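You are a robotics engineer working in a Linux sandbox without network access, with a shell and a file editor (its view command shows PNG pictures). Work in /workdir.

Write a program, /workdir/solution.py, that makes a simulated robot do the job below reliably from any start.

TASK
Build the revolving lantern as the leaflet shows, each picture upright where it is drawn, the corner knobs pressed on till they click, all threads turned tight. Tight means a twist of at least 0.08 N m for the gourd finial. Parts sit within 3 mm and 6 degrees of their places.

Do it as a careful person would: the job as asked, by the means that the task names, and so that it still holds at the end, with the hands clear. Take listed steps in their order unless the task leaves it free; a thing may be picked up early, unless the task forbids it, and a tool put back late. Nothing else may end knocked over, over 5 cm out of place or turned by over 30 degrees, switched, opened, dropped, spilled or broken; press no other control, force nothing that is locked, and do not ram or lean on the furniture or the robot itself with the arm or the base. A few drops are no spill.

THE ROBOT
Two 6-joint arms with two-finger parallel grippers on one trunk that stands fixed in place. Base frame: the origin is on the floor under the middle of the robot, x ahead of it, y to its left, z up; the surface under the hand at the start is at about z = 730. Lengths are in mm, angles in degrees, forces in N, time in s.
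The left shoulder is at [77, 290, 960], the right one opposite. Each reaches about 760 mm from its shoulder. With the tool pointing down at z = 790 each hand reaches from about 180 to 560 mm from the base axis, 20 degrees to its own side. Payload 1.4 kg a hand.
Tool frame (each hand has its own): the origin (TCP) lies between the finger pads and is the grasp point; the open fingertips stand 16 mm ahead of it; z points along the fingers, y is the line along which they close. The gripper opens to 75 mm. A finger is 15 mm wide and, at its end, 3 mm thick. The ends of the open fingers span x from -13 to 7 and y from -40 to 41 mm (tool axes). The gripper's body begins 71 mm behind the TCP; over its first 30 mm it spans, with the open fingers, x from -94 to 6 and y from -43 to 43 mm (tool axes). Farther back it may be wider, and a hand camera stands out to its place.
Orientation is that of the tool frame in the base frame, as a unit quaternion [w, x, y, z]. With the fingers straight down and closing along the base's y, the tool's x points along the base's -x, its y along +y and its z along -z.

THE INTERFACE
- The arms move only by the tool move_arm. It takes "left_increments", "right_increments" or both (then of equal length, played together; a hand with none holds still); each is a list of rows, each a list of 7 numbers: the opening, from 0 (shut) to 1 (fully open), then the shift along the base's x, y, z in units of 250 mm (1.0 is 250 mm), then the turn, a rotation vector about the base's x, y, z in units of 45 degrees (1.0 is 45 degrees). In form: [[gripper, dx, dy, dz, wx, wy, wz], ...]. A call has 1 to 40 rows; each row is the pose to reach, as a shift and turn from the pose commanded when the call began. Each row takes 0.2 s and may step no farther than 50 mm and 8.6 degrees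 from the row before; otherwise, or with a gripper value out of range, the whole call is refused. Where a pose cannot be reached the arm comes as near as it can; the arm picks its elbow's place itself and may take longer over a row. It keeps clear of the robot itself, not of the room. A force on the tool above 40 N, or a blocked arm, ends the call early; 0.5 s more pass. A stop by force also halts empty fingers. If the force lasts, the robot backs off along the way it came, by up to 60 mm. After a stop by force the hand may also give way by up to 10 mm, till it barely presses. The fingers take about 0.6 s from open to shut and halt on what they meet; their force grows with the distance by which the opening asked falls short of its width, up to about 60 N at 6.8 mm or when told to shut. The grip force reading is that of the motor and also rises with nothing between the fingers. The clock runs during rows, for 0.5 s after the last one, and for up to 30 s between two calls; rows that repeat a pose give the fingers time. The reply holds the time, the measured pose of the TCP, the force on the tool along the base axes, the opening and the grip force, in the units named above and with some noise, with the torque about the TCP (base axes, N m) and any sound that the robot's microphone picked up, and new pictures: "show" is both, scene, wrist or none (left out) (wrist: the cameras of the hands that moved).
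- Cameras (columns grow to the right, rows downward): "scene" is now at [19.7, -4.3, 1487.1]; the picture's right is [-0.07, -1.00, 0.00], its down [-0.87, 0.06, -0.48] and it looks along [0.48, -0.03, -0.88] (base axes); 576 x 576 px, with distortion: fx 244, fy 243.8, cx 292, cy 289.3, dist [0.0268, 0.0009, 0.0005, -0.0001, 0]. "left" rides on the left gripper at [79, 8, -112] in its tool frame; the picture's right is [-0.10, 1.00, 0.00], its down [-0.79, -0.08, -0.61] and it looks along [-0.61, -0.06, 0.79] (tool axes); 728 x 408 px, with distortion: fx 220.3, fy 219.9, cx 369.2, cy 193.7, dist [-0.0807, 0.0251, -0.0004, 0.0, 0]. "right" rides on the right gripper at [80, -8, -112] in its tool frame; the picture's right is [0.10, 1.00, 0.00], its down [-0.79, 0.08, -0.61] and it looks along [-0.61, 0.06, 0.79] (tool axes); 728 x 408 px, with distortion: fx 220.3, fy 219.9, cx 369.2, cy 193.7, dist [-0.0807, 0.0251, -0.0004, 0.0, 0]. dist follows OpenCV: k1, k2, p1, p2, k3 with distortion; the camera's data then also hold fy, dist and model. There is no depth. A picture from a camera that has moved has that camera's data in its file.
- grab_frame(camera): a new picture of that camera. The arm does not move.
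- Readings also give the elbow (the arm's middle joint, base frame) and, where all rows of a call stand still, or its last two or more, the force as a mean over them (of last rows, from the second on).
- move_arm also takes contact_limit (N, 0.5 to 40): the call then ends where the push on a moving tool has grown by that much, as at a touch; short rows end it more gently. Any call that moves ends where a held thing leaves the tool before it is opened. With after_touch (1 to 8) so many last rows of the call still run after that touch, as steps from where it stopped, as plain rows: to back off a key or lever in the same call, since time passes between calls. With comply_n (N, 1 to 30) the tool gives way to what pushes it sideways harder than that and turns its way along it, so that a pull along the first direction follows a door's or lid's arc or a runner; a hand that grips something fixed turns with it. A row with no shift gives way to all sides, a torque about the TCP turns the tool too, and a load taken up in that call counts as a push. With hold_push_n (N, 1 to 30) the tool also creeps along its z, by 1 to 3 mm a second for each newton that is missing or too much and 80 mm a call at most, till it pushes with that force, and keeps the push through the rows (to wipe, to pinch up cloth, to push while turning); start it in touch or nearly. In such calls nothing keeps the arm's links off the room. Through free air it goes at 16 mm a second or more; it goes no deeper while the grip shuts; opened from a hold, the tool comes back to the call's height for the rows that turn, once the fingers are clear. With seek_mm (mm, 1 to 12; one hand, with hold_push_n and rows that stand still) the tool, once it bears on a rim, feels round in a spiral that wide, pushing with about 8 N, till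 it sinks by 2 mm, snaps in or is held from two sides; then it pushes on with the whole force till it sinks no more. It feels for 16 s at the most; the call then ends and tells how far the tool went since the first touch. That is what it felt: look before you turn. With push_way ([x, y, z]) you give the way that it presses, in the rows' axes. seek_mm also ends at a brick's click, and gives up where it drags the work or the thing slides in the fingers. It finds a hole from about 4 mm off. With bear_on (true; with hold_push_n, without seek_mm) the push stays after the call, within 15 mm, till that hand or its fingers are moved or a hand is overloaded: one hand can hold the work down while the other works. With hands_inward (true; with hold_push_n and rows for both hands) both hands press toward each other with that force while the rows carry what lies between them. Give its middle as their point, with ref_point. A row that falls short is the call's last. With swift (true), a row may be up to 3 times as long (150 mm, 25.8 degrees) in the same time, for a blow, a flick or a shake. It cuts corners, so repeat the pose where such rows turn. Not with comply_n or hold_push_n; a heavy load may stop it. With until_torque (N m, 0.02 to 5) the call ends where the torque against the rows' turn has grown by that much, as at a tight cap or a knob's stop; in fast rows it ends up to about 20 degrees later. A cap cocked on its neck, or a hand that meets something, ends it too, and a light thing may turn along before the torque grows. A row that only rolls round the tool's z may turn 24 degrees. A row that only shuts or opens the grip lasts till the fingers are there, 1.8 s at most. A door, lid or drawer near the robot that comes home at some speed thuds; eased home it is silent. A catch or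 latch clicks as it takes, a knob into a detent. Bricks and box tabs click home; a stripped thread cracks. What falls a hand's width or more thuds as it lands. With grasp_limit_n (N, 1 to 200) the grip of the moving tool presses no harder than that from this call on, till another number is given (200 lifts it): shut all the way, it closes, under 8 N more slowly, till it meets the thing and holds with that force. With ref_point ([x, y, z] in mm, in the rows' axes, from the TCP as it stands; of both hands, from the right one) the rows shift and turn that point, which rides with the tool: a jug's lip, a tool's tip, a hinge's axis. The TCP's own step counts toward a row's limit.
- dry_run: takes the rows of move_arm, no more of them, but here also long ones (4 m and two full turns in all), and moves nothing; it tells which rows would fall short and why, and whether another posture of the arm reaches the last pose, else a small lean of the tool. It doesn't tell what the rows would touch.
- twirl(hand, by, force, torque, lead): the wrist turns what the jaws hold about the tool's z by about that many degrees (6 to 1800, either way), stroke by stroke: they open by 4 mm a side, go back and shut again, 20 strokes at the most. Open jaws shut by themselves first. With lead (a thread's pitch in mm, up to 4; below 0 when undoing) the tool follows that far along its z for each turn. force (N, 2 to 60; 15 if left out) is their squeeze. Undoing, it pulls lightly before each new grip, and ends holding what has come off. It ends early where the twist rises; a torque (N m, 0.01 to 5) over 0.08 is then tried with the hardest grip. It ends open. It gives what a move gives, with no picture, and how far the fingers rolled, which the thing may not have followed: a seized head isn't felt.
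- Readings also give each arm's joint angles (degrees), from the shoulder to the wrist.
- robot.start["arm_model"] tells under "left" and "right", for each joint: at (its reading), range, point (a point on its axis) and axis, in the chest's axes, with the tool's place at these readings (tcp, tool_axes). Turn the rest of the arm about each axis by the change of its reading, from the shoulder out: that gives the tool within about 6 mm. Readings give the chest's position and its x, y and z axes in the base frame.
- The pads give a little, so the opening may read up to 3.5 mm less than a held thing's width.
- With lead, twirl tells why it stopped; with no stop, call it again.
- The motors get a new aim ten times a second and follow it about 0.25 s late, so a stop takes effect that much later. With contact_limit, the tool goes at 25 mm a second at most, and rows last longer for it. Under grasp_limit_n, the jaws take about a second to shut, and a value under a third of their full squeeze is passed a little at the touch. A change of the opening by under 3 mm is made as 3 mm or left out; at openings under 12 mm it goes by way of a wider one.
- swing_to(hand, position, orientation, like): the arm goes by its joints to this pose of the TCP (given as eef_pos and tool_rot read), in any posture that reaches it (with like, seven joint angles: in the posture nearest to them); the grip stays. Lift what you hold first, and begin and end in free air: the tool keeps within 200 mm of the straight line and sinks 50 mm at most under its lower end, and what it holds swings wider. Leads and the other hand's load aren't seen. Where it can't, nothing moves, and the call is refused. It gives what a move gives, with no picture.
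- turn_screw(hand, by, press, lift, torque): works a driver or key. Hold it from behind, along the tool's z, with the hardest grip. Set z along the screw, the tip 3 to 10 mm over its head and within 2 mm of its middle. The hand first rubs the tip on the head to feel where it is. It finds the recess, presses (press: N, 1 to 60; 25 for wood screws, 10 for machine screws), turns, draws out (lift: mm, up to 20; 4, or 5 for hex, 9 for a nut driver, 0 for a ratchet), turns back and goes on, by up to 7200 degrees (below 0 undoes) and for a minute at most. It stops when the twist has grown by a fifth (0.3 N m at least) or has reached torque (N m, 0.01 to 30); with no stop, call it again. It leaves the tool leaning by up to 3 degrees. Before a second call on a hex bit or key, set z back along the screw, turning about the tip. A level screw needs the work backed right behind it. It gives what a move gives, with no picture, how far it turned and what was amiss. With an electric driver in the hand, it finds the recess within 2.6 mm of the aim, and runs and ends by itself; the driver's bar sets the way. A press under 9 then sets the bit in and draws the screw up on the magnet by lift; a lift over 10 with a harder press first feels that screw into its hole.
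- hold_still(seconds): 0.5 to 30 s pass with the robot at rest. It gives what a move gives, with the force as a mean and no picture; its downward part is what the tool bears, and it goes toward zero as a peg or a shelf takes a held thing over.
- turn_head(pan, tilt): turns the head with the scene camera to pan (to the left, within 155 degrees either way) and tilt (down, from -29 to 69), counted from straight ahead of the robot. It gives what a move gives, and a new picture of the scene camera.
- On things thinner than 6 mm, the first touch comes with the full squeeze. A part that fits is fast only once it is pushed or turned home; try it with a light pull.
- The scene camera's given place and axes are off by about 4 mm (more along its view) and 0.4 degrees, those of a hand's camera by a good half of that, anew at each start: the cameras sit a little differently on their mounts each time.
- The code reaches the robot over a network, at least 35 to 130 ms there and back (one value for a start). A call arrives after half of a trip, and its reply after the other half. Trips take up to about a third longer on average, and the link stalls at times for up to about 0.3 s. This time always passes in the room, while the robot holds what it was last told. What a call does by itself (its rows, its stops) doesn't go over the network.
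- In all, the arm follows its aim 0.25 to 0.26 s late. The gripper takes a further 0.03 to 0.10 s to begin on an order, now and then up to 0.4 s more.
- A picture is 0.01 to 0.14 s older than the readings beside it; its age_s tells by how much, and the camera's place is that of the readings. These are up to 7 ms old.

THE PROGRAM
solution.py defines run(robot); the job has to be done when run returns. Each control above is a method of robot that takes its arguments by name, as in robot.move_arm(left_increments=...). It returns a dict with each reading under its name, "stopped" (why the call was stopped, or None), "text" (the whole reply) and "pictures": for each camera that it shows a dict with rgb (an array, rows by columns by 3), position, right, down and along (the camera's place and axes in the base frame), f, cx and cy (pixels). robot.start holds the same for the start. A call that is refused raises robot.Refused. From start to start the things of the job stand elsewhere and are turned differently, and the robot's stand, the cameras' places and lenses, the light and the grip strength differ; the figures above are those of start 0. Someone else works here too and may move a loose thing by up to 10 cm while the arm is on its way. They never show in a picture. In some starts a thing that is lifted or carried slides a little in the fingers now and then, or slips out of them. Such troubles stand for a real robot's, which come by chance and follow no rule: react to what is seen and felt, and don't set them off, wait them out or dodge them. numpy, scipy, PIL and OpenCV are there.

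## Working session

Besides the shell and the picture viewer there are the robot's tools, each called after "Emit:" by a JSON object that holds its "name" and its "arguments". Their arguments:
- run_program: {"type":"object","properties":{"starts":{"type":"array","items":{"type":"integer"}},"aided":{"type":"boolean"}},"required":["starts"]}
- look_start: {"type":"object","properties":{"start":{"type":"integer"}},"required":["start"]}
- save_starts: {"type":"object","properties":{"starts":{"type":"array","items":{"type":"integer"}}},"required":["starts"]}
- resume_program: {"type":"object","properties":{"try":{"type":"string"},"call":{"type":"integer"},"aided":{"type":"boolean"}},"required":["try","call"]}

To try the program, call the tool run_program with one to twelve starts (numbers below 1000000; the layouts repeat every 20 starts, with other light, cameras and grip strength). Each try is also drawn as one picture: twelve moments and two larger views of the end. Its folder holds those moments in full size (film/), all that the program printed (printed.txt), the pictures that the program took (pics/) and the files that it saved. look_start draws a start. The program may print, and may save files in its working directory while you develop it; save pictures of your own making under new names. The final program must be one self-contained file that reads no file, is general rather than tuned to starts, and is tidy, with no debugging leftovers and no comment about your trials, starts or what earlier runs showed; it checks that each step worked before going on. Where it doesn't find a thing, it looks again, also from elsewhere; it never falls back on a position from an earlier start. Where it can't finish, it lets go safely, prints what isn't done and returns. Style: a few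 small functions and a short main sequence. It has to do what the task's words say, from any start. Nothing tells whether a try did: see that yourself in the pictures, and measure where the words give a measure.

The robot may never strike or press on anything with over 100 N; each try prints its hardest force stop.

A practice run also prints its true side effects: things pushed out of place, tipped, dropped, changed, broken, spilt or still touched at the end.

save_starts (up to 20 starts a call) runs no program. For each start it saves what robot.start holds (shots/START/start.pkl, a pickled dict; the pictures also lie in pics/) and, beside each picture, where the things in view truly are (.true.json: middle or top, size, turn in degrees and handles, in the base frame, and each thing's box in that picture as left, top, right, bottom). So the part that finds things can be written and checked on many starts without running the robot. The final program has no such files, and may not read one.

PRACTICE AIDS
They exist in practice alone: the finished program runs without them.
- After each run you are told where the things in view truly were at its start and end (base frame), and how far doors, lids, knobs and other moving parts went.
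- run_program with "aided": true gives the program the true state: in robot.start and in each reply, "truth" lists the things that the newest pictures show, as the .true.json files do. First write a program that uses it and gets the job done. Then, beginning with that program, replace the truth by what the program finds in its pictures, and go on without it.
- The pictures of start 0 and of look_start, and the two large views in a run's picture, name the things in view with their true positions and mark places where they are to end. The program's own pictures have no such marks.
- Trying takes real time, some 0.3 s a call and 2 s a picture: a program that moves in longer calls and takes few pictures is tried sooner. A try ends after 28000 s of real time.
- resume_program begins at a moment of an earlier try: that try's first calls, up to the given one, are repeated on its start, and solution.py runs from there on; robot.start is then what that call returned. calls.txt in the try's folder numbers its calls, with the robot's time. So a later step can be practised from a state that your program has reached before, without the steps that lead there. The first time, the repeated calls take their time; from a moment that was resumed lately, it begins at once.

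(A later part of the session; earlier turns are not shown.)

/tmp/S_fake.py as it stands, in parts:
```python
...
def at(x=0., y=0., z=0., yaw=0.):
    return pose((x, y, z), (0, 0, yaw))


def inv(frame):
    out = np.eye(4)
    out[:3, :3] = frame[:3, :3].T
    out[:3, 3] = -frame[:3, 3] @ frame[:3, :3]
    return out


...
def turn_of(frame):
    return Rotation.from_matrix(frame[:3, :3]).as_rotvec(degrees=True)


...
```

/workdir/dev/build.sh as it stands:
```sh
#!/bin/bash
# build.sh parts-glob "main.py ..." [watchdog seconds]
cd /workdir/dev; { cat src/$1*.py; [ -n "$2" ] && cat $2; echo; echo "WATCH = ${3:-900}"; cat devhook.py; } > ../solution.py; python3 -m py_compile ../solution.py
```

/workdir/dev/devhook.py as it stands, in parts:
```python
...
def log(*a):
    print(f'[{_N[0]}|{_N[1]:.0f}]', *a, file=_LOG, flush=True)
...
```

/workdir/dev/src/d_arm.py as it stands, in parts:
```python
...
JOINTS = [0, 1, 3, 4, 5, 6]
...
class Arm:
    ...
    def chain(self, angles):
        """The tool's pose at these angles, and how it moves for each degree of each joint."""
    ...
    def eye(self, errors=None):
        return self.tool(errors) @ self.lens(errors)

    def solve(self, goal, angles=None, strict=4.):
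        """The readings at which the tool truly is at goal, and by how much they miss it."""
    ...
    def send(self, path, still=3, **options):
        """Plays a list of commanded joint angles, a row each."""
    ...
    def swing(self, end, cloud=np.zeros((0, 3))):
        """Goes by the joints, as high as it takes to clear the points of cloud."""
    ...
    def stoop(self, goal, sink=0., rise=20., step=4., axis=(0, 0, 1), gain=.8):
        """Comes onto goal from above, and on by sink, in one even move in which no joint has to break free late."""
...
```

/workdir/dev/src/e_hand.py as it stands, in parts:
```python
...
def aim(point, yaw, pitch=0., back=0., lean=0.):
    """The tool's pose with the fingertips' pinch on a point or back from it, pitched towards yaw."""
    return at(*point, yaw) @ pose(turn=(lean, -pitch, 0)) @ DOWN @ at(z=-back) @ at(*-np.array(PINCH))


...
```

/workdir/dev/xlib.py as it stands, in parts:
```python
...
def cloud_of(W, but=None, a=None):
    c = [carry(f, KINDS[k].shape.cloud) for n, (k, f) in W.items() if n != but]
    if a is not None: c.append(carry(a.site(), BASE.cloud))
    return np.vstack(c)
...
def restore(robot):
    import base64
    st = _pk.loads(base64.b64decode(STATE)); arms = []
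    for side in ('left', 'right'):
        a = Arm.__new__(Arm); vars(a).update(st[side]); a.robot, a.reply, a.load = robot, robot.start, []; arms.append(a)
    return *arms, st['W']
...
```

```bash
cd /workdir; grep -v swing runs/013*/log.txt | cut -c1-160 
```

```text
[1|95] ===== right 30 20
[2|98] 20 4 [-1.63 -0.35 -0.53] [-0.07 -0.11  0.08 -0.3   0.11  0.08] [ 0.46  1.17  0.69 -0.75  0.81  0.67]
[3|101] 20 4 [-0.62 -0.27 -0.91] [-0.01 -0.29  0.22 -0.23  0.08  0.18] [ 0.46  0.91  0.89 -0.92  0.86  0.83]
[4|104] 20 4 [-2.09  0.37 -1.4 ] [-0.03  0.08 -0.21  0.09 -0.01 -0.04] [ 0.43  1.04  0.64 -0.78  0.84  0.76]
[5|108] 20 4 [-1.24  1.93  0.12] [-0.09  0.03  0.08  0.01 -0.18 -0.11] [ 0.35  1.05  0.76 -0.79  0.66  0.66]
[6|111] 20 4 [-1.16  1.25 -0.93] [-0.    0.06 -0.09  0.17 -0.01 -0.04] [ 0.37  1.11  0.65 -0.62  0.69  0.64]
[7|114] 18 6 [-1.35  0.15 -0.33] [ 0.06 -0.18  0.31 -0.4   0.06 -0.04] [ 0.43  0.92  0.98 -1.06  0.75  0.61]
[8|116] 18 6 [-0.28 -0.64 -1.32] [-0.01  0.03 -0.13  0.15 -0.07  0.08] [ 0.41  0.98  0.78 -0.83  0.67  0.69]
[9|119] 18 6 [-0.84 -0.38 -1.3 ] [-0.05  0.17 -0.34  0.29 -0.13 -0.02] [ 0.36  1.15  0.47 -0.57  0.55  0.65]
[10|122] 18 6 [-1.37 -0.82 -0.9 ] [ 0.01 -0.01  0.04 -0.21  0.01 -0.2 ] [ 0.37  1.11  0.58 -0.84  0.59  0.46]
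[11|125] 18 6 [-0.78  0.84 -0.73] [0.21 0.   0.02 0.09 0.25 0.14] [ 0.58  1.11  0.59 -0.71  0.84  0.64]
[12|128] 12 3 [-0.47  1.37 -0.14] [-0.16 -0.11  0.21 -0.06 -0.21 -0.02] [ 0.38  1.    0.8  -0.78  0.58  0.59]
[13|131] 12 3 [-0.72 -0.78 -0.8 ] [ 0.12  0.21 -0.26  0.14  0.24  0.09] [ 0.53  1.23  0.5  -0.63  0.86  0.69]
[14|134] 12 3 [-1.14  0.9  -0.74] [-0.07 -0.12  0.09 -0.03  0.03 -0.03] [ 0.44  1.07  0.64 -0.69  0.84  0.64]
[15|136] 12 3 [-0.94  0.98 -0.62] [ 0.05  0.22 -0.26  0.3   0.04  0.14] [ 0.51  1.32  0.36 -0.38  0.88  0.79]
[16|139] 12 3 [-0.27 -0.42 -1.  ] [ 0.04 -0.21  0.18 -0.12  0.06  0.09] [ 0.54  1.06  0.59 -0.56  0.93  0.85]
[17|141]    creep [-0.03  0.04 -0.  ]
[18|144] ===== right 60 0
[19|147] 20 4 [0.11 1.61 0.25] [ 0.06 -0.    0.08  0.1  -0.07 -0.17] [ 0.53  1.22  0.61 -0.43  0.85  0.67]
[20|150] 20 4 [-0.57 -0.14 -0.52] [-0.14 -0.09  0.09 -0.08 -0.18 -0.3 ] [ 0.37  1.13  0.68 -0.53  0.68  0.4 ]
[21|153] 20 4 [-0.73 -0.46 -0.89] [ 0.    0.19 -0.29  0.17  0.12  0.24] [ 0.4   1.34  0.38 -0.34  0.83  0.71]
[22|157] 20 4 [-0.43 -0.35 -0.74] [ 0.   -0.03  0.09 -0.1  -0.07 -0.11] [ 0.4   1.28  0.53 -0.48  0.74  0.54]
[23|160] 20 4 [-1.34  0.87 -0.41] [-0.03 -0.26  0.37 -0.33  0.03  0.23] [ 0.37  1.02  0.88 -0.79  0.78  0.79]
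[24|163] 18 6 [-0.7  -0.08 -1.54] [ 0.06  0.25 -0.66  0.58  0.02  0.02] [ 0.44  1.32  0.15 -0.14  0.8   0.76]
[25|166] 18 6 [-1.43  0.39 -0.14] [-0.1  -0.11  0.2  -0.25 -0.18 -0.25] [ 0.33  1.16  0.52 -0.51  0.61  0.51]
[26|169] 18 6 [-0.3   1.51  0.38] [ 0.18 -0.17  0.46 -0.27  0.23  0.15] [ 0.52  1.02  0.95 -0.72  0.88  0.71]
[27|171] 18 6 [-0.75 -0.27 -0.52] [-0.23  0.34 -0.42  0.28 -0.28 -0.08] [ 0.26  1.39  0.43 -0.39  0.56  0.6 ]
[28|174] 18 6 [-0.66  0.02 -0.28] [ 0.09  0.01  0.01 -0.03  0.12 -0.16] [ 0.4   1.33  0.52 -0.48  0.73  0.46]
[29|177] 12 3 [-0.77  1.03 -0.93] [ 0.03 -0.12  0.07  0.05  0.02  0.28] [ 0.41  1.2   0.59 -0.42  0.73  0.78]
[30|180] 12 3 [-0.7   0.16 -0.86] [ 0.    0.01  0.01  0.    0.11 -0.17] [ 0.4   1.24  0.59 -0.43  0.84  0.55]
[31|183] 12 3 [-2.18  0.5  -0.81] [ 0.02  0.03 -0.03 -0.12  0.04  0.11] [ 0.42  1.27  0.55 -0.54  0.85  0.69]
[32|186] 12 3 [-0.26  1.49 -0.34] [-0.08  0.06 -0.05  0.23 -0.18 -0.24] [ 0.34  1.32  0.5  -0.29  0.66  0.43]
[33|188] 12 3 [-2.03 -0.11 -0.91] [ 0.03  0.1  -0.18 -0.09 -0.    0.14] [ 0.38  1.42  0.33 -0.43  0.7   0.62]
[34|190]    creep [-0.27 -0.26 -0.16]
[36|202] ===== left 0 30
[37|205] 20 4 [-0.18  2.47 -3.52] [ 0.15 -0.17 -0.4   0.15  0.03  0.02] [ 0.41  1.14  0.29 -0.51  0.78  0.66]
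[38|208] 20 4 [ 0.38 -2.    2.66] [-0.08  0.31  0.25 -0.07 -0.05 -0.22] [ 0.3   1.48  0.62 -0.61  0.72  0.43]
[39|211] 20 4 [-0.63 -0.06 -0.64] [ 0.04 -0.15  0.25 -0.24  0.06 -0.09] [ 0.36  1.27  0.82 -0.83  0.79  0.39]
[40|214] 20 4 [ 0.07  0.65 -3.63] [ 0.11 -0.01 -0.49  0.55  0.21  0.22] [ 0.46  1.29  0.28 -0.24  0.99  0.62]
[41|218] 20 4 [-0.93 -0.57  1.66] [-0.11 -0.21  0.87 -0.79 -0.17 -0.01] [ 0.32  1.09  1.24 -1.14  0.78  0.57]
[42|221] 18 6 [ 0.35  0.88 -0.1 ] [ 0.14 -0.04  0.24 -0.25  0.22  0.07] [ 0.49  1.09  1.1  -1.07  1.03  0.64]
[43|223] 18 6 [-1.11  0.13 -2.02] [-0.02  0.38 -1.07  0.78 -0.05  0.06] [ 0.44  1.49 -0.02 -0.25  0.94  0.69]
[44|226] 18 6 [-0.45  0.37 -1.55] [-0.02  0.02 -0.27  0.21  0.03  0.03] [ 0.42  1.43  0.3  -0.33  0.98  0.7 ]
[45|229] 18 6 [-1.43 -1.28 -0.66] [ 0.06  0.14 -0.12  0.12  0.04 -0.17] [ 0.49  1.57  0.23 -0.25  1.01  0.52]
[46|232] 18 6 [-1.44 -0.27 -0.86] [-0.08 -0.09  0.06 -0.11 -0.24  0.08] [ 0.39  1.45  0.32 -0.39  0.77  0.64]
[47|235] 12 3 [-0.74 -0.2   0.07] [ 0.02  0.27 -0.41  0.27  0.21  0.06] [ 0.43  1.74 -0.1  -0.09  1.02  0.68]
[48|238] 12 3 [-0.23 -1.26  0.65] [-0.    0.01  0.2  -0.01 -0.    0.04] [ 0.42  1.7   0.18 -0.16  0.98  0.71]
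[49|241] 12 3 [-1.36  1.29 -1.76] [-0.02 -0.47  0.67 -0.72 -0.12 -0.05] [ 0.41  1.22  0.81 -0.88  0.86  0.65]
[50|244] 12 3 [-1.26  0.79 -5.32] [-0.02 -0.31 -0.27  0.26 -0.13 -0.16] [ 0.39  1.01  0.35 -0.38  0.75  0.5 ]
[51|247] 12 3 [-0.61  0.39  0.49] [-0.   -0.    0.53 -0.57  0.22 -0.06] [ 0.39  1.07  0.94 -1.    0.99  0.47]
[52|249]    creep [-0.05 -0.05  0.04]
[54|255] ===== left -90 20
[55|258] 20 4 [-0.53 -0.28 -1.37] [-0.05 -0.25  0.05  0.08 -0.48 -0.09] [ 0.33  0.81  0.81 -0.74  0.45  0.39]
[56|261] 20 4 [-1.72  0.91 -3.  ] [ 0.07 -0.11 -0.32  0.23  0.08  0.37] [ 0.41  0.75  0.48 -0.52  0.63  0.78]
[57|265] 20 4 [-0.48 -1.34  0.82] [ 0.13  0.34 -0.07  0.08  0.14  0.  ] [ 0.53  1.11  0.47 -0.49  0.76  0.7 ]
[58|268] 20 4 [-0.89 -0.39 -0.11] [-0.1  -0.11  0.22 -0.2  -0.15 -0.11] [ 0.4   0.94  0.71 -0.71  0.58  0.6 ]
[59|271] 20 4 [-0.98 -0.98 -1.29] [ 0.06  0.12 -0.28  0.46  0.02 -0.14] [ 0.48  1.08  0.38 -0.21  0.63  0.48]
[60|274] 18 6 [-3.07  1.64 -1.22] [-0.09  0.02 -0.16 -0.25 -0.07 -0.06] [ 0.38  1.08  0.27 -0.55  0.56  0.45]
[61|277] 18 6 [-0.64 -0.76 -0.41] [ 0.1  -0.08  0.11  0.05  0.08  0.3 ] [ 0.5   0.99  0.42 -0.45  0.66  0.76]
[62|280] 18 6 [-0.86 -0.67  0.3 ] [ 0.02 -0.2   0.47 -0.41  0.21 -0.09] [ 0.5   0.81  0.86 -0.87  0.85  0.61]
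[63|282] 18 6 [ 0.1   0.68 -1.03] [-0.15  0.11 -0.17  0.19 -0.35 -0.14] [ 0.35  0.97  0.6  -0.61  0.45  0.49]
[64|285] 18 6 [-1.16  0.71 -0.2 ] [ 0.19  0.11 -0.07 -0.14  0.09  0.28] [ 0.56  1.06  0.56 -0.78  0.61  0.8 ]
[65|288] 12 3 [ 0.22 -0.37 -0.43] [-0.01 -0.16  0.14  0.02  0.09 -0.1 ] [ 0.52  0.87  0.72 -0.73  0.69  0.64]
[66|291] 12 3 [-1.   -0.41 -1.09] [-0.09 -0.04  0.02  0.04 -0.08  0.1 ] [ 0.43  0.87  0.71 -0.7   0.59  0.76]
[67|294] 12 3 [-1.8   0.41 -0.45] [-0.05 -0.05  0.09 -0.22 -0.08 -0.28] [ 0.4   0.83  0.8  -0.93  0.53  0.46]
[68|297] 12 3 [-0.32 -0.67 -0.46] [-0.06  0.33 -0.38  0.44  0.15  0.25] [ 0.36  1.17  0.4  -0.44  0.7   0.77]
[69|300] 12 3 [-1.3  -0.83 -0.84] [ 0.05 -0.08  0.    0.11 -0.09 -0.17] [ 0.42  1.02  0.48 -0.42  0.57  0.55]
[70|301]    creep [ 0.04  0.16 -0.1 ]
[70|301] real 78.02253007888794 cpu 1.25195171
```

```bash
cd /workdir/dev; cat > x6.py <<'E'
def run(robot):
    L, R, W = restore(robot); cloud = cloud_of(W)
    def raw(a, g):
        r = a.reply; q = np.array(r[a.side + '_joint angles'])[JOINTS]; f = a.chain(q)[0]; w = r[a.side + '_tool_rot']
        F = np.eye(4); F[:3, :3] = Rotation.from_quat([*w[1:], w[0]]).as_matrix(); c = a.chain(a.sent)[0]
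        log('q', q, 'sent-q', a.sent - q, 'pos-fk', r[a.side + '_eef_pos'] - f[:3, 3], 'rot-fk', turn_of(F @ inv(f)), 'pos-cmd', r[a.side + '_eef_pos'] - c[:3, 3], r[a.side + '_ft_force'])
    a = L; g = aim((400, -116, 860), 0, 30)
    a.swing(a.solve(at(z=20) @ g)[0], cloud); a.stoop(g)
    for k in range(4): a.send([a.sent], still=1); raw(a, g)
    for step in (4, 2, 7):
        log('same', step)
        for k in range(7): a.stoop(g, gain=0, step=step); raw(a, g)
    log('ramp')
    for k in range(16): a.send([a.sent + (0, 0, .15, 0, 0, 0)], still=2); raw(a, g)
E
./build.sh '[a-e]' "st.py xlib.py x6.py" 600
```

```text
(no output)
```

Emit:
{"name": "resume_program", "arguments": {"try": "009_start0", "call": 35}}

```text
start 0: the program ran to its end; ended at 195 s after 43 calls; force stops 0; side effects: none; picture: runs/014_start0/film.png
truly, at the start (base frame, mm): lantern base middle [406.0, -85.0, 742.0], turned 6.0 degrees; bamboo post middle [246.0, 216.0, 816.0], turned -91.0 degrees; bamboo post middle [316.0, 215.0, 816.0], turned -91.0 degrees; bamboo post middle [386.0, 214.0, 816.0], turned -91.0 degrees; bamboo post middle [456.0, 213.0, 816.0], turned -91.0 degrees; red star panel middle [321.0, 325.0, 798.0], turned -91.0 degrees; yellow carp panel middle [460.0, 323.0, 798.0], turned -91.0 degrees; blue moon panel middle [251.0, 326.0, 798.0], turned -91.0 degrees; green lotus panel middle [390.0, 324.0, 798.0], turned -91.0 degrees; tin candle middle [260.0, -290.0, 749.0], turned -90.0 degrees; tin candle middle [260.0, -365.0, 749.0], turned -90.0 degrees; lantern spindle middle [260.0, -430.0, 797.0], turned -90.0 degrees; paper shadow drum middle [470.0, -300.0, 768.0], turned -90.0 degrees; foil vane wheel middle [357.0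, -300.0, 744.0], turned -90.0 degrees; lantern roof middle [433.0, -445.0, 751.0], turned -90.0 degrees; corner knob middle [245.0, 158.0, 747.0], turned -91.0 degrees
truly, at the end (base frame, mm): lantern base middle [344.0, -56.0, 742.0], turned 0.0 degrees; bamboo post middle [246.0, 216.0, 816.0], turned -91.0 degrees; bamboo post middle [316.0, 215.0, 816.0], turned -91.0 degrees; bamboo post middle [386.0, 214.0, 816.0], turned -91.0 degrees; bamboo post middle [456.0, 213.0, 816.0], turned -91.0 degrees; red star panel middle [321.0, 325.0, 798.0], turned -91.0 degrees; yellow carp panel middle [460.0, 323.0, 798.0], turned -91.0 degrees; blue moon panel middle [251.0, 326.0, 798.0], turned -91.0 degrees; green lotus panel middle [390.0, 324.0, 798.0], turned -91.0 degrees; tin candle middle [260.0, -290.0, 749.0], turned -90.0 degrees; tin candle middle [260.0, -365.0, 749.0], turned -90.0 degrees; lantern spindle middle [260.0, -430.0, 797.0], turned -90.0 degrees; paper shadow drum middle [470.0, -300.0, 768.0], turned -90.0 degrees; foil vane wheel middle [357.0, -300.0, 744.0], turned -90.0 degrees; lantern roof middle [433.0, -445.0, 751.0], turned -90.0 degrees; corner knob middle [245.0, 158.0, 747.0], turned -91.0 degrees
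```

```bash
cd /workdir; grep -v swing runs/014*/log.txt | cut -c1-230 | sed 's/  */ /g'
```

```text
[3|100] q [ 53.2 54. 52.4 58. 111.7 48.7] sent-q [ 0.34 0.92 0.48 -0.34 0.74 0.46] pos-fk [ 0.08 0.16 -0.29] rot-fk [ 0.02 0.09 -0.03] pos-cmd [ 2.17 -0.73 9.58] [-4.0, 5.3, 0.4]
[4|101] q [ 53.2 54. 52.4 58. 111.7 48.7] sent-q [ 0.34 0.92 0.48 -0.34 0.74 0.46] pos-fk [-0.02 0.06 -0.29] rot-fk [ 0.02 0.09 -0.03] pos-cmd [ 2.07 -0.83 9.58] [-3.3, 5.7, 0.0]
[5|102] q [ 53.2 54.1 52.4 58. 111.7 48.7] sent-q [ 0.34 0.82 0.48 -0.34 0.74 0.46] pos-fk [ 0.08 -0.08 0.49] rot-fk [-0.06 0.03 -0.03] pos-cmd [ 2.07 -0.83 9.48] [-3.4, 5.3, 0.7]
[6|103] q [ 53.2 54.1 52.4 58. 111.7 48.7] sent-q [ 0.34 0.82 0.48 -0.34 0.74 0.46] pos-fk [-0.02 -0.18 0.49] rot-fk [-0.06 0.03 -0.03] pos-cmd [ 1.97 -0.93 9.48] [-3.6, 6.8, 0.0]
[6|103] same 4
[7|106] q [ 53.2 53.6 52.3 58.3 111.6 48.5] sent-q [ 0.4 1.17 0.39 -0.34 0.91 0.55] pos-fk [-0.1 0.56 -0.26] rot-fk [0.06 0.13 0.04] pos-cmd [ 2.02 -0.17 11.27] [-2.0, 3.8, -0.1]
[8|110] q [ 53.2 53.4 52.6 58.2 111.5 48.6] sent-q [ 0.4 1.38 0.08 -0.24 1.01 0.45] pos-fk [-0.04 0.27 -0.11] rot-fk [ 0.03 -0.06 0.06] pos-cmd [ 1.51 -0.26 11.67] [1.1, -1.4, 2.1]
[9|113] q [ 53.1 53.4 51.9 58.7 111.4 48.4] sent-q [ 0.5 1.38 0.79 -0.74 1.11 0.65] pos-fk [-0.08 0.06 -0.17] rot-fk [-0.04 -0.01 0. ] pos-cmd [ 2.52 -0.67 14.77] [-0.1, 0.0, 3.1]
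[10|116] q [ 53.3 53.4 52.6 58.2 111.7 48.5] sent-q [ 0.3 1.38 0.08 -0.24 0.81 0.55] pos-fk [0.21 0.21 0.19] rot-fk [-0.11 -0.02 0.08] pos-cmd [ 1.52 -0.47 12.07] [0.3, -0.5, 1.4]
[11|119] q [ 53.2 53.4 52. 58.5 111.6 48.4] sent-q [ 0.4 1.38 0.69 -0.54 0.91 0.65] pos-fk [ 0.13 0.6 -0.2 ] rot-fk [0.03 0.09 0.07] pos-cmd [ 2.72 -0.67 14.47] [1.3, 0.2, 3.2]
[12|123] q [ 53.1 53.4 52.4 58.4 111.4 48.4] sent-q [ 0.5 1.38 0.28 -0.44 1.11 0.65] pos-fk [ 0.07 0.14 -0.44] rot-fk [ 0.05 0. -0.06] pos-cmd [ 2.12 0.13 12.17] [-0.1, 2.0, 2.4]
[13|126] q [ 53.2 53.4 52.4 58.3 111.7 48.5] sent-q [ 0.4 1.38 0.28 -0.34 0.81 0.55] pos-fk [-0.16 0.08 -0.06] rot-fk [-0.03 0.04 -0.02] pos-cmd [ 2.11 -0.36 12.77] [1.5, -0.4, 2.2]
[13|126] same 2
[14|130] q [ 53.2 53.5 51.8 58.7 111.6 48.5] sent-q [ 0.4 1.28 0.88 -0.74 0.91 0.55] pos-fk [-0.09 0.28 0.1 ] rot-fk [-0. 0.03 -0.02] pos-cmd [ 2.41 -0.96 14.77] [0.6, -0.8, 2.7]
[15|134] q [ 53.1 53.5 52.1 58.5 111.4 48.4] sent-q [ 0.5 1.28 0.58 -0.54 1.11 0.65] pos-fk [-0.37 0.32 -0.02] rot-fk [0.1 0.04 0.05] pos-cmd [ 2.12 -0.27 13.17] [0.8, 0.6, 2.3]
[16|139] q [ 53.1 53.5 52. 58.6 111.5 48.5] sent-q [ 0.5 1.28 0.68 -0.64 1.01 0.55] pos-fk [-0.3 0.12 -0.21] rot-fk [ 0.09 0.11 -0.06] pos-cmd [ 2.41 -0.37 13.47] [-0.7, 3.3, 1.7]
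[17|143] q [ 53.1 53.3 52.1 58.5 111.5 48.4] sent-q [ 0.5 1.48 0.58 -0.54 1.01 0.65] pos-fk [-0.48 0.18 -0.42] rot-fk [-0.02 0.01 -0.03] pos-cmd [ 2.42 -0.47 14.57] [0.9, 0.4, 2.5]
[18|147] q [ 53.1 53.3 52.1 58.6 111.4 48.4] sent-q [ 0.5 1.48 0.58 -0.64 1.11 0.65] pos-fk [-0.2 0.03 -0.4 ] rot-fk [-0.02 -0.01 -0.11] pos-cmd [ 2.22 -0.47 14.47] [0.8, 0.5, 2.6]
[19|151] q [ 53.2 53.9 51.6 59.1 111.6 48.6] sent-q [ 0.4 0.88 1.08 -1.14 0.91 0.45] pos-fk [-0.02 0.8 -0.65] rot-fk [0.01 0.14 0. ] pos-cmd [ 1.62 0.63 11.27] [-2.2, 3.0, -0.2]
[20|156] q [ 53.2 53.7 52.7 58. 111.5 48.4] sent-q [ 0.4 1.08 -0.03 -0.03 1.01 0.65] pos-fk [ 0.01 0.54 -0.41] rot-fk [0.05 0.07 0.07] pos-cmd [1.51 0.24 8.36] [0.8, -1.4, 1.5]
[20|156] same 7
[21|158] q [ 53.1 53.6 51.5 59. 111.4 48.4] sent-q [ 0.5 1.17 1.19 -1.05 1.11 0.65] pos-fk [-0.07 0.39 -0.05] rot-fk [ 0.13 0.06 -0.06] pos-cmd [ 2.62 -0.48 14.97] [0.5, 1.2, 2.3]
[22|161] q [ 53.2 53.7 51.4 59.4 111.6 48.6] sent-q [ 0.4 1.08 1.28 -1.44 0.91 0.45] pos-fk [ 0.32 -0.06 0.09] rot-fk [-0.11 -0.02 -0.16] pos-cmd [ 1.92 -0.17 14.57] [-0.3, 1.4, 1.5]
[23|164] q [ 53.2 53.6 52.4 58.3 111.5 48.5] sent-q [ 0.4 1.18 0.28 -0.33 1.01 0.55] pos-fk [0.38 0.2 0.4 ] rot-fk [-0.07 0.02 0.04] pos-cmd [ 2.02 -0.37 11.36] [1.2, -0.4, 2.6]
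[24|167] q [ 53.1 53.6 51.8 58.7 111.3 48.5] sent-q [ 0.5 1.18 0.88 -0.74 1.21 0.55] pos-fk [ 0.28 0.52 -0.07] rot-fk [-0.05 -0.01 0.05] pos-cmd [ 2.71 -0.56 13.57] [0.5, 0.1, 2.4]
[25|170] q [ 53.2 53.6 52.3 58.4 111.6 48.4] sent-q [ 0.4 1.18 0.37 -0.44 0.91 0.65] pos-fk [-0.35 0.15 0.4 ] rot-fk [-0.04 -0.04 0.01] pos-cmd [ 1.51 -0.16 11.87] [0.3, 0.8, 1.5]
[26|173] q [ 53.2 53.6 52.3 58.4 111.8 48.4] sent-q [ 0.4 1.18 0.38 -0.44 0.71 0.65] pos-fk [-0.6 -0.22 0.3 ] rot-fk [-0.04 0.11 -0.01] pos-cmd [ 1.71 -0.16 11.87] [0.0, 0.4, 1.1]
[27|176] q [ 53.1 53.3 52.1 58.6 111.3 48.5] sent-q [ 0.5 1.48 0.58 -0.64 1.21 0.55] pos-fk [-0.48 0.3 -0.65] rot-fk [ 0.06 0.05 -0.06] pos-cmd [ 1.71 -0.46 14.17] [0.5, -0.8, 2.9]
[27|176] ramp
[28|177] q [ 53.3 53.3 52.2 58.6 111.7 48.7] sent-q [ 0.3 1.48 0.63 -0.64 0.81 0.35] pos-fk [-0.02 0.24 -0.34] rot-fk [0.01 0.05 0.12] pos-cmd [ 1.81 -1.3 14.91] [-0.1, 0.0, 1.6]
[29|178] q [ 53.3 53.3 52.9 58.2 111.7 48.7] sent-q [ 0.3 1.48 0.08 -0.24 0.81 0.35] pos-fk [ 0.1 0.64 -0.27] rot-fk [ 0.04 -0.02 -0.04] pos-cmd [ 1.51 -0.34 12.46] [1.5, -0.4, 2.5]
[30|179] q [ 53.3 53.7 52.8 58.2 111.7 48.7] sent-q [ 0.3 1.08 0.33 -0.24 0.81 0.35] pos-fk [-0.17 0.47 -0.28] rot-fk [ 0.05 0.05 -0.1 ] pos-cmd [ 1.51 -0.89 10.2 ] [-2.6, 4.4, -1.0]
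[31|180] q [ 53.3 53.7 52.9 58.2 111.7 48.7] sent-q [ 0.3 1.08 0.38 -0.24 0.81 0.35] pos-fk [-0.01 0.11 0.12] rot-fk [ 0.09 -0.02 -0.07] pos-cmd [ 1.81 -1.43 10.83] [-0.6, 0.4, 1.7]
[32|182] q [ 53.3 53.7 52.9 58.2 111.7 48.7] sent-q [ 0.3 1.08 0.53 -0.24 0.81 0.35] pos-fk [-0.11 0.21 0.02] rot-fk [ 0.09 -0.02 -0.07] pos-cmd [ 2.12 -1.88 11.47] [1.0, -0.6, 1.9]
[33|183] q [ 53.3 53.7 53.6 57.9 111.7 48.7] sent-q [ 0.3 1.08 -0.02 0.06 0.81 0.35] pos-fk [-0.11 -0.07 0.44] rot-fk [-0.01 -0.03 -0.02] pos-cmd [ 1.42 -1.23 9.31] [1.8, -0.5, 2.7]
[34|184] q [ 53.4 53.7 54.2 57.6 111.7 48.8] sent-q [ 0.2 1.08 -0.47 0.36 0.81 0.25] pos-fk [ 0.14 0.84 -0.15] rot-fk [0.02 0.01 0.05] pos-cmd [ 0.52 -0.38 6.64] [-2.0, 3.4, 1.3]
[35|185] q [ 53.4 53.7 54.3 57.6 111.7 48.7] sent-q [ 0.2 1.08 -0.42 0.36 0.81 0.35] pos-fk [0.31 0.5 0.24] rot-fk [-0.08 -0.05 0.03] pos-cmd [ 0.83 -0.83 7.27] [-1.1, 2.5, -0.3]
[36|187] q [ 53.4 53.7 54.3 57.6 111.7 48.7] sent-q [ 0.2 1.08 -0.27 0.36 0.81 0.35] pos-fk [0.31 0.5 0.14] rot-fk [-0.08 -0.05 0.03] pos-cmd [ 1.24 -1.38 7.9 ] [0.0, 1.9, 1.0]
[37|188] q [ 53.4 53.8 54.1 58.2 111.7 48.7] sent-q [ 0.2 0.98 0.08 -0.24 0.81 0.35] pos-fk [ 0.28 0.46 -0.26] rot-fk [-0. 0.01 0.03] pos-cmd [ 0.55 -0.54 8.03] [-0.9, 2.5, 0.2]
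[38|189] q [ 53.4 53.8 54.1 58.2 111.7 48.7] sent-q [ 0.2 0.98 0.23 -0.24 0.81 0.35] pos-fk [ 0.18 0.46 -0.26] rot-fk [-0. 0.01 0.03] pos-cmd [ 0.86 -1.09 8.75] [0.2, -0.3, 1.5]
[39|190] q [ 53.4 53.9 54.5 58. 111.8 48.7] sent-q [ 0.2 0.88 -0.02 -0.04 0.71 0.35] pos-fk [0.34 0.05 0.51] rot-fk [-0.08 -0.1 0.05] pos-cmd [ 0.97 -0.95 7.58] [-2.3, 4.2, 0.1]
[40|192] q [ 53.4 53.8 54.5 58. 111.8 48.7] sent-q [ 0.2 0.98 0.13 -0.04 0.71 0.35] pos-fk [ 0.24 0.2 -0.45] rot-fk [ 0. -0.04 0.05] pos-cmd [ 1.38 -1.51 8.2 ] [-1.3, 1.5, 0.9]
[41|193] q [ 53.4 53.9 54.5 58. 111.8 48.7] sent-q [ 0.2 0.88 0.28 -0.04 0.71 0.35] pos-fk [0.24 0.15 0.31] rot-fk [-0.08 0.01 0.06] pos-cmd [ 1.69 -1.97 8.82] [-0.2, 1.5, 1.6]
[42|194] q [ 53.4 53.9 54.5 58. 111.8 48.7] sent-q [ 0.2 0.88 0.43 -0.04 0.71 0.35] pos-fk [0.14 0.15 0.11] rot-fk [0.04 0.01 0.08] pos-cmd [ 2.01 -2.53 9.34] [-3.4, 5.2, 1.4]
[43|195] q [ 53.4 53.9 54.5 58. 111.8 48.7] sent-q [ 0.2 0.88 0.58 -0.04 0.71 0.35] pos-fk [0.24 0.35 0.01] rot-fk [0.04 0.01 0.08] pos-cmd [ 2.52 -2.89 9.96] [-0.3, 1.7, 1.1]
[43|195] real 37.929959297180176 cpu 0.782117702
```

```bash
cd /workdir/dev; ls -la . src; cat build.sh state.sh devhook.py; cat src/a_geom.py
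```

```text
.:
total 700
drwxr-xr-x 3 agent agent   4096 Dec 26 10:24 .
drwxr-xr-x 8 agent agent   4096 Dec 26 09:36 ..
-rwxr-xr-x 1 agent agent    230 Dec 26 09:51 build.sh
-rw-r--r-- 1 agent agent 107874 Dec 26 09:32 calib.pkl
-rw-r--r-- 1 agent agent 145828 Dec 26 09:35 calib1.0.pkl
-rw-r--r-- 1 agent agent 145828 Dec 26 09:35 calib1.6.pkl
-rw-r--r-- 1 agent agent 145828 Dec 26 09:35 calib2.2.pkl
-rw-r--r-- 1 agent agent    824 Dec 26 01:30 cam.py
-rw-r--r-- 1 agent agent   2456 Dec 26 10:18 devhook.py
-rw-r--r-- 1 agent agent   1367 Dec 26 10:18 fake.py
-rw-r--r-- 1 agent agent      5 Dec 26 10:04 fits.pkl
-rw-r--r-- 1 agent agent   2952 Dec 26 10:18 fits.py
-rw-r--r-- 1 agent agent   1302 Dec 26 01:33 kin.py
-rw-r--r-- 1 agent agent   1576 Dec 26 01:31 lib0.py
-rw-r--r-- 1 agent agent   3439 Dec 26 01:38 meas.py
-rwxr-xr-x 1 agent agent   1041 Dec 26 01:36 mont.py
-rw-r--r-- 1 agent agent   1037 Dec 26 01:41 plot.py
drwxr-xr-x 2 agent agent   4096 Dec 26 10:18 src
-rw-r--r-- 1 agent agent  18421 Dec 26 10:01 st.py
-rwxr-xr-x 1 agent agent    169 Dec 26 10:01 state.sh
-rw-r--r-- 1 agent agent    992 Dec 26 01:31 t1.py
-rw-r--r-- 1 agent agent   1265 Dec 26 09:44 t10.py
-rw-r--r-- 1 agent agent    937 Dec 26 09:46 t11.py
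-rw-r--r-- 1 agent agent    656 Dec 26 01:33 t2.py
-rw-r--r-- 1 agent agent   1821 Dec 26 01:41 t3.py
-rw-r--r-- 1 agent agent    749 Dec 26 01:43 t4.py
-rw-r--r-- 1 agent agent   2291 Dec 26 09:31 t5.py
-rw-r--r-- 1 agent agent   1568 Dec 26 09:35 t6.py
-rw-r--r-- 1 agent agent   1113 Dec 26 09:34 t7.py
-rw-r--r-- 1 agent agent   1654 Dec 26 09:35 t8.py
-rw-r--r-- 1 agent agent    945 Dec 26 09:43 t9.py
-rw-r--r-- 1 agent agent   2079 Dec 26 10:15 viz.py
-rw-r--r-- 1 agent agent   1527 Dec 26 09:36 x1.py
-rw-r--r-- 1 agent agent    284 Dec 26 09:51 x2.py
-rw-r--r-- 1 agent agent     92 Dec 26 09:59 x3.py
-rw-r--r-- 1 agent agent   2694 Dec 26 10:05 x4.py
-rw-r--r-- 1 agent agent   1555 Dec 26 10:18 x5.py
-rw-r--r-- 1 agent agent    881 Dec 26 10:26 x6.py
-rw-r--r-- 1 agent agent   5044 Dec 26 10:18 xlib.py

src:
total 52
drwxr-xr-x 2 agent agent  4096 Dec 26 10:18 .
drwxr-xr-x 3 agent agent  4096 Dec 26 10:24 ..
-rw-r--r-- 1 agent agent  3659 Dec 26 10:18 a_geom.py
-rw-r--r-- 1 agent agent 11523 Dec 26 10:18 b_see.py
-rw-r--r-- 1 agent agent  2705 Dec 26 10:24 c_parts.py
-rw-r--r-- 1 agent agent 14429 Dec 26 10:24 d_arm.py
-rw-r--r-- 1 agent agent  4956 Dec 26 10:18 e_hand.py
#!/bin/bash
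# build.sh parts-glob "main.py ..." [watchdog seconds]
cd /workdir/dev; { cat src/$1*.py; [ -n "$2" ] && cat $2; echo; echo "WATCH = ${3:-900}"; cat devhook.py; } > ../solution.py; python3 -m py_compile ../solution.py
#!/bin/bash
python3 -c "
import base64,sys;print('\n\nSTATE = %r'%base64.b64encode(open('/workdir/runs/$1/${2:-state.pkl}','rb').read()).decode())" > /workdir/dev/st.py


# ================= development hooks =================
import os as _os, threading as _th, pickle as _pk, traceback as _tb, time as _time
np.set_printoptions(precision=2, suppress=True, linewidth=220)
_LOG = open('log.txt', 'w')
_N = [0, 0.]
def log(*a):
    print(f'[{_N[0]}|{_N[1]:.0f}]', *a, file=_LOG, flush=True)
def _bark():
    log('WATCHDOG'); _os._exit(3)
_t = _th.Timer(WATCH, _bark); _t.daemon = True; _t.start()
_find = find; _FITS = []
def _name(shape):
    return next((n for n, v in globals().items() if v is shape), None) or next((f'FINGERS[{i}]' for i in (0, 1) if FINGERS[i] is shape), shape)
def find(picture, shape, place, spread, covers=(), **k):
    out = _find(picture, shape, place, spread, covers, **k)
    f0 = place(np.zeros(len(spread))); J = np.array([np.r_[(c := inv(f0) @ place(s))[:3, 3], turn_of(c)] for s in .1 * np.eye(len(spread))]) / .1
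    nm = _name(shape)
    _FITS.append(dict(call=_N[0], eye=picture.eye, shape=nm if isinstance(nm, str) else 'LANTERN' if len(spread) > 6 else 'PART', solids=[(p.corners, t and t.__name__) for p, t in shape.solids], marks=[(l, t.__name__) for l, t in shape.marks], prior=f0, post=place(out[0]), spread=J.T @ spread @ J, cov=J.T @ out[1] @ J, share=out[2],
                      covers=[(_name(c) if isinstance(_name(c), str) else [p.corners for p in c.pieces], f) for c, f in covers]))
    _pk.dump(_FITS, open('fits.pkl', 'wb'))
    return out
_note = Arm.note; _WR = []
def _n(s, r):
    _note(s, r); _WR.append((_N[0], s.side, s.sent.copy(), s.read.copy(), s.chain(s.read)[1], np.r_[r[s.side + '_ft_force'], r[s.side + '_ft_torque']])); _pk.dump(_WR, open('wrench.pkl', 'wb'))
Arm.note = _n
class _Robot:
    def __init__(s, r): s._r = r; s.start = r.start; s.Refused = r.Refused
    def __getattr__(s, n):
        f = getattr(s._r, n)
        def call(*a, **k):
            r = f(*a, **k); _N[0] += 1; _N[1] = r.get('t', _N[1])
            extra = [l for l in r.get('text', '').split('\n') if l and not any(l.startswith(p) for p in ('t:', 'left_', 'right_', 'chest', 'head pan', 'left joints', 'right joints')) and n != 'grab_frame']
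            if extra: log('   TEXT', n, ' | '.join(extra)[:400])
            return r
        return call
_run = run
def run(robot):
    t0 = _time.time()
    try:
        _run(_Robot(robot))
    except Exception:
        log(_tb.format_exc()); print(_tb.format_exc()[-300:])
    log('real', _time.time() - t0, 'cpu', _time.process_time())
import dataclasses
import functools

import cv2
import numpy as np
from scipy.linalg import block_diag
from scipy.spatial import ConvexHull
from scipy.spatial.transform import Rotation


# ---------------------------------------------------------------- poses (4 x 4, mm and degrees)

def pose(place=(0, 0, 0), turn=(0, 0, 0)):
    """A pose from a position and a rotation vector."""
    out = np.eye(4)
    out[:3, :3] = cv2.Rodrigues(np.radians(np.array(turn, float)))[0]
    out[:3, 3] = place
    return out


def at(x=0., y=0., z=0., yaw=0.):
    return pose((x, y, z), (0, 0, yaw))


def inv(frame):
    out = np.eye(4)
    out[:3, :3] = frame[:3, :3].T
    out[:3, 3] = -frame[:3, 3] @ frame[:3, :3]
    return out


def carry(frame, points):
    return np.asarray(points, float) @ frame[:3, :3].T + frame[:3, 3]


def turn_of(frame):
    return Rotation.from_matrix(frame[:3, :3]).as_rotvec(degrees=True)


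def yaw_of(frame):
    return np.degrees(np.arctan2(frame[1, 0], frame[0, 0]))


def wrap(angle, period=360):
    return (angle + period / 2) % period - period / 2


def norm(vectors):
    return np.linalg.norm(vectors, axis=-1)


def unit(vectors):
    return vectors / (norm(vectors)[..., None] + 1e-12)


# ---------------------------------------------------------------- solids

class Piece:
    """A convex solid."""

    def __init__(self, corners):
        self.corners = np.array(corners, float)
        hull = ConvexHull(self.corners)
        self.planes, self.faces = np.unique(hull.equations.round(6), axis=0), self.corners[hull.simplices]

    def outline(self, eye):
        """The closed chain of corners that bounds the solid as seen from eye."""
        rays = self.corners - eye
        ahead = unit(unit(rays).mean(0))
        across = unit(np.cross(ahead, (.36, .48, .8)))
        flat = rays @ np.c_[across, np.cross(ahead, across)] / np.maximum(rays @ ahead, 1e-3)[:, None]
        return self.corners[cv2.convexHull(flat.astype('f4'), returnPoints=False, clockwise=True)[:, 0]]

    def blocks(self, eye, points, reach):
        """Whether the sight lines to the points, taken reach times as long, pass through it."""
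        start = self.planes[:, :3] @ eye + self.planes[:, 3]
        slope = (points - eye) @ self.planes[:, :3].T
        slope[np.abs(slope) < 1e-9] = 1e-9
        cross = -start / slope
        enter = np.where(slope < 0, cross, 0).max(1)
        return enter < np.where(slope > 0, cross, reach).min(1).clip(max=reach)

    def cloud(self, spacing=9.):
        """Points spread over its surface."""
        count = int(np.ptp(self.corners, axis=0).max() / spacing * 1.5) + 1
        shares = np.array([(a, b, count - a - b) for a in range(count + 1) for b in range(count + 1 - a)]) / count
        points = (shares @ self.faces).reshape(-1, 3)
        return points[np.unique((points / spacing * 1.5).round(), axis=0, return_index=True)[1]]

    def gap(self, points):
        return (points @ self.planes[:, :3].T + self.planes[:, 3]).max(-1)


def ring(radius, z, x=0., y=0., count=32):
    angle = np.arange(count) * 2 * np.pi / count
    return np.c_[x + radius * np.cos(angle), y + radius * np.sin(angle), np.full(count, z)]


def oblong(half_x, half_y, z, x=0., y=0.):
    return np.array([(x + a * half_x, y + b * half_y, z) for a, b in ((1, 1), (-1, 1), (-1, -1), (1, -1))], float)


def turned(*profile, count=32):
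    """A solid of revolution from (radius, z) pairs."""
    return Piece(np.vstack([ring(radius, z, count=count) for radius, z in profile]))


def block(half_x, half_y, low, high, x=0., y=0.):
    return Piece(np.vstack([oblong(half_x, half_y, z, x, y) for z in (low, high)]))
```

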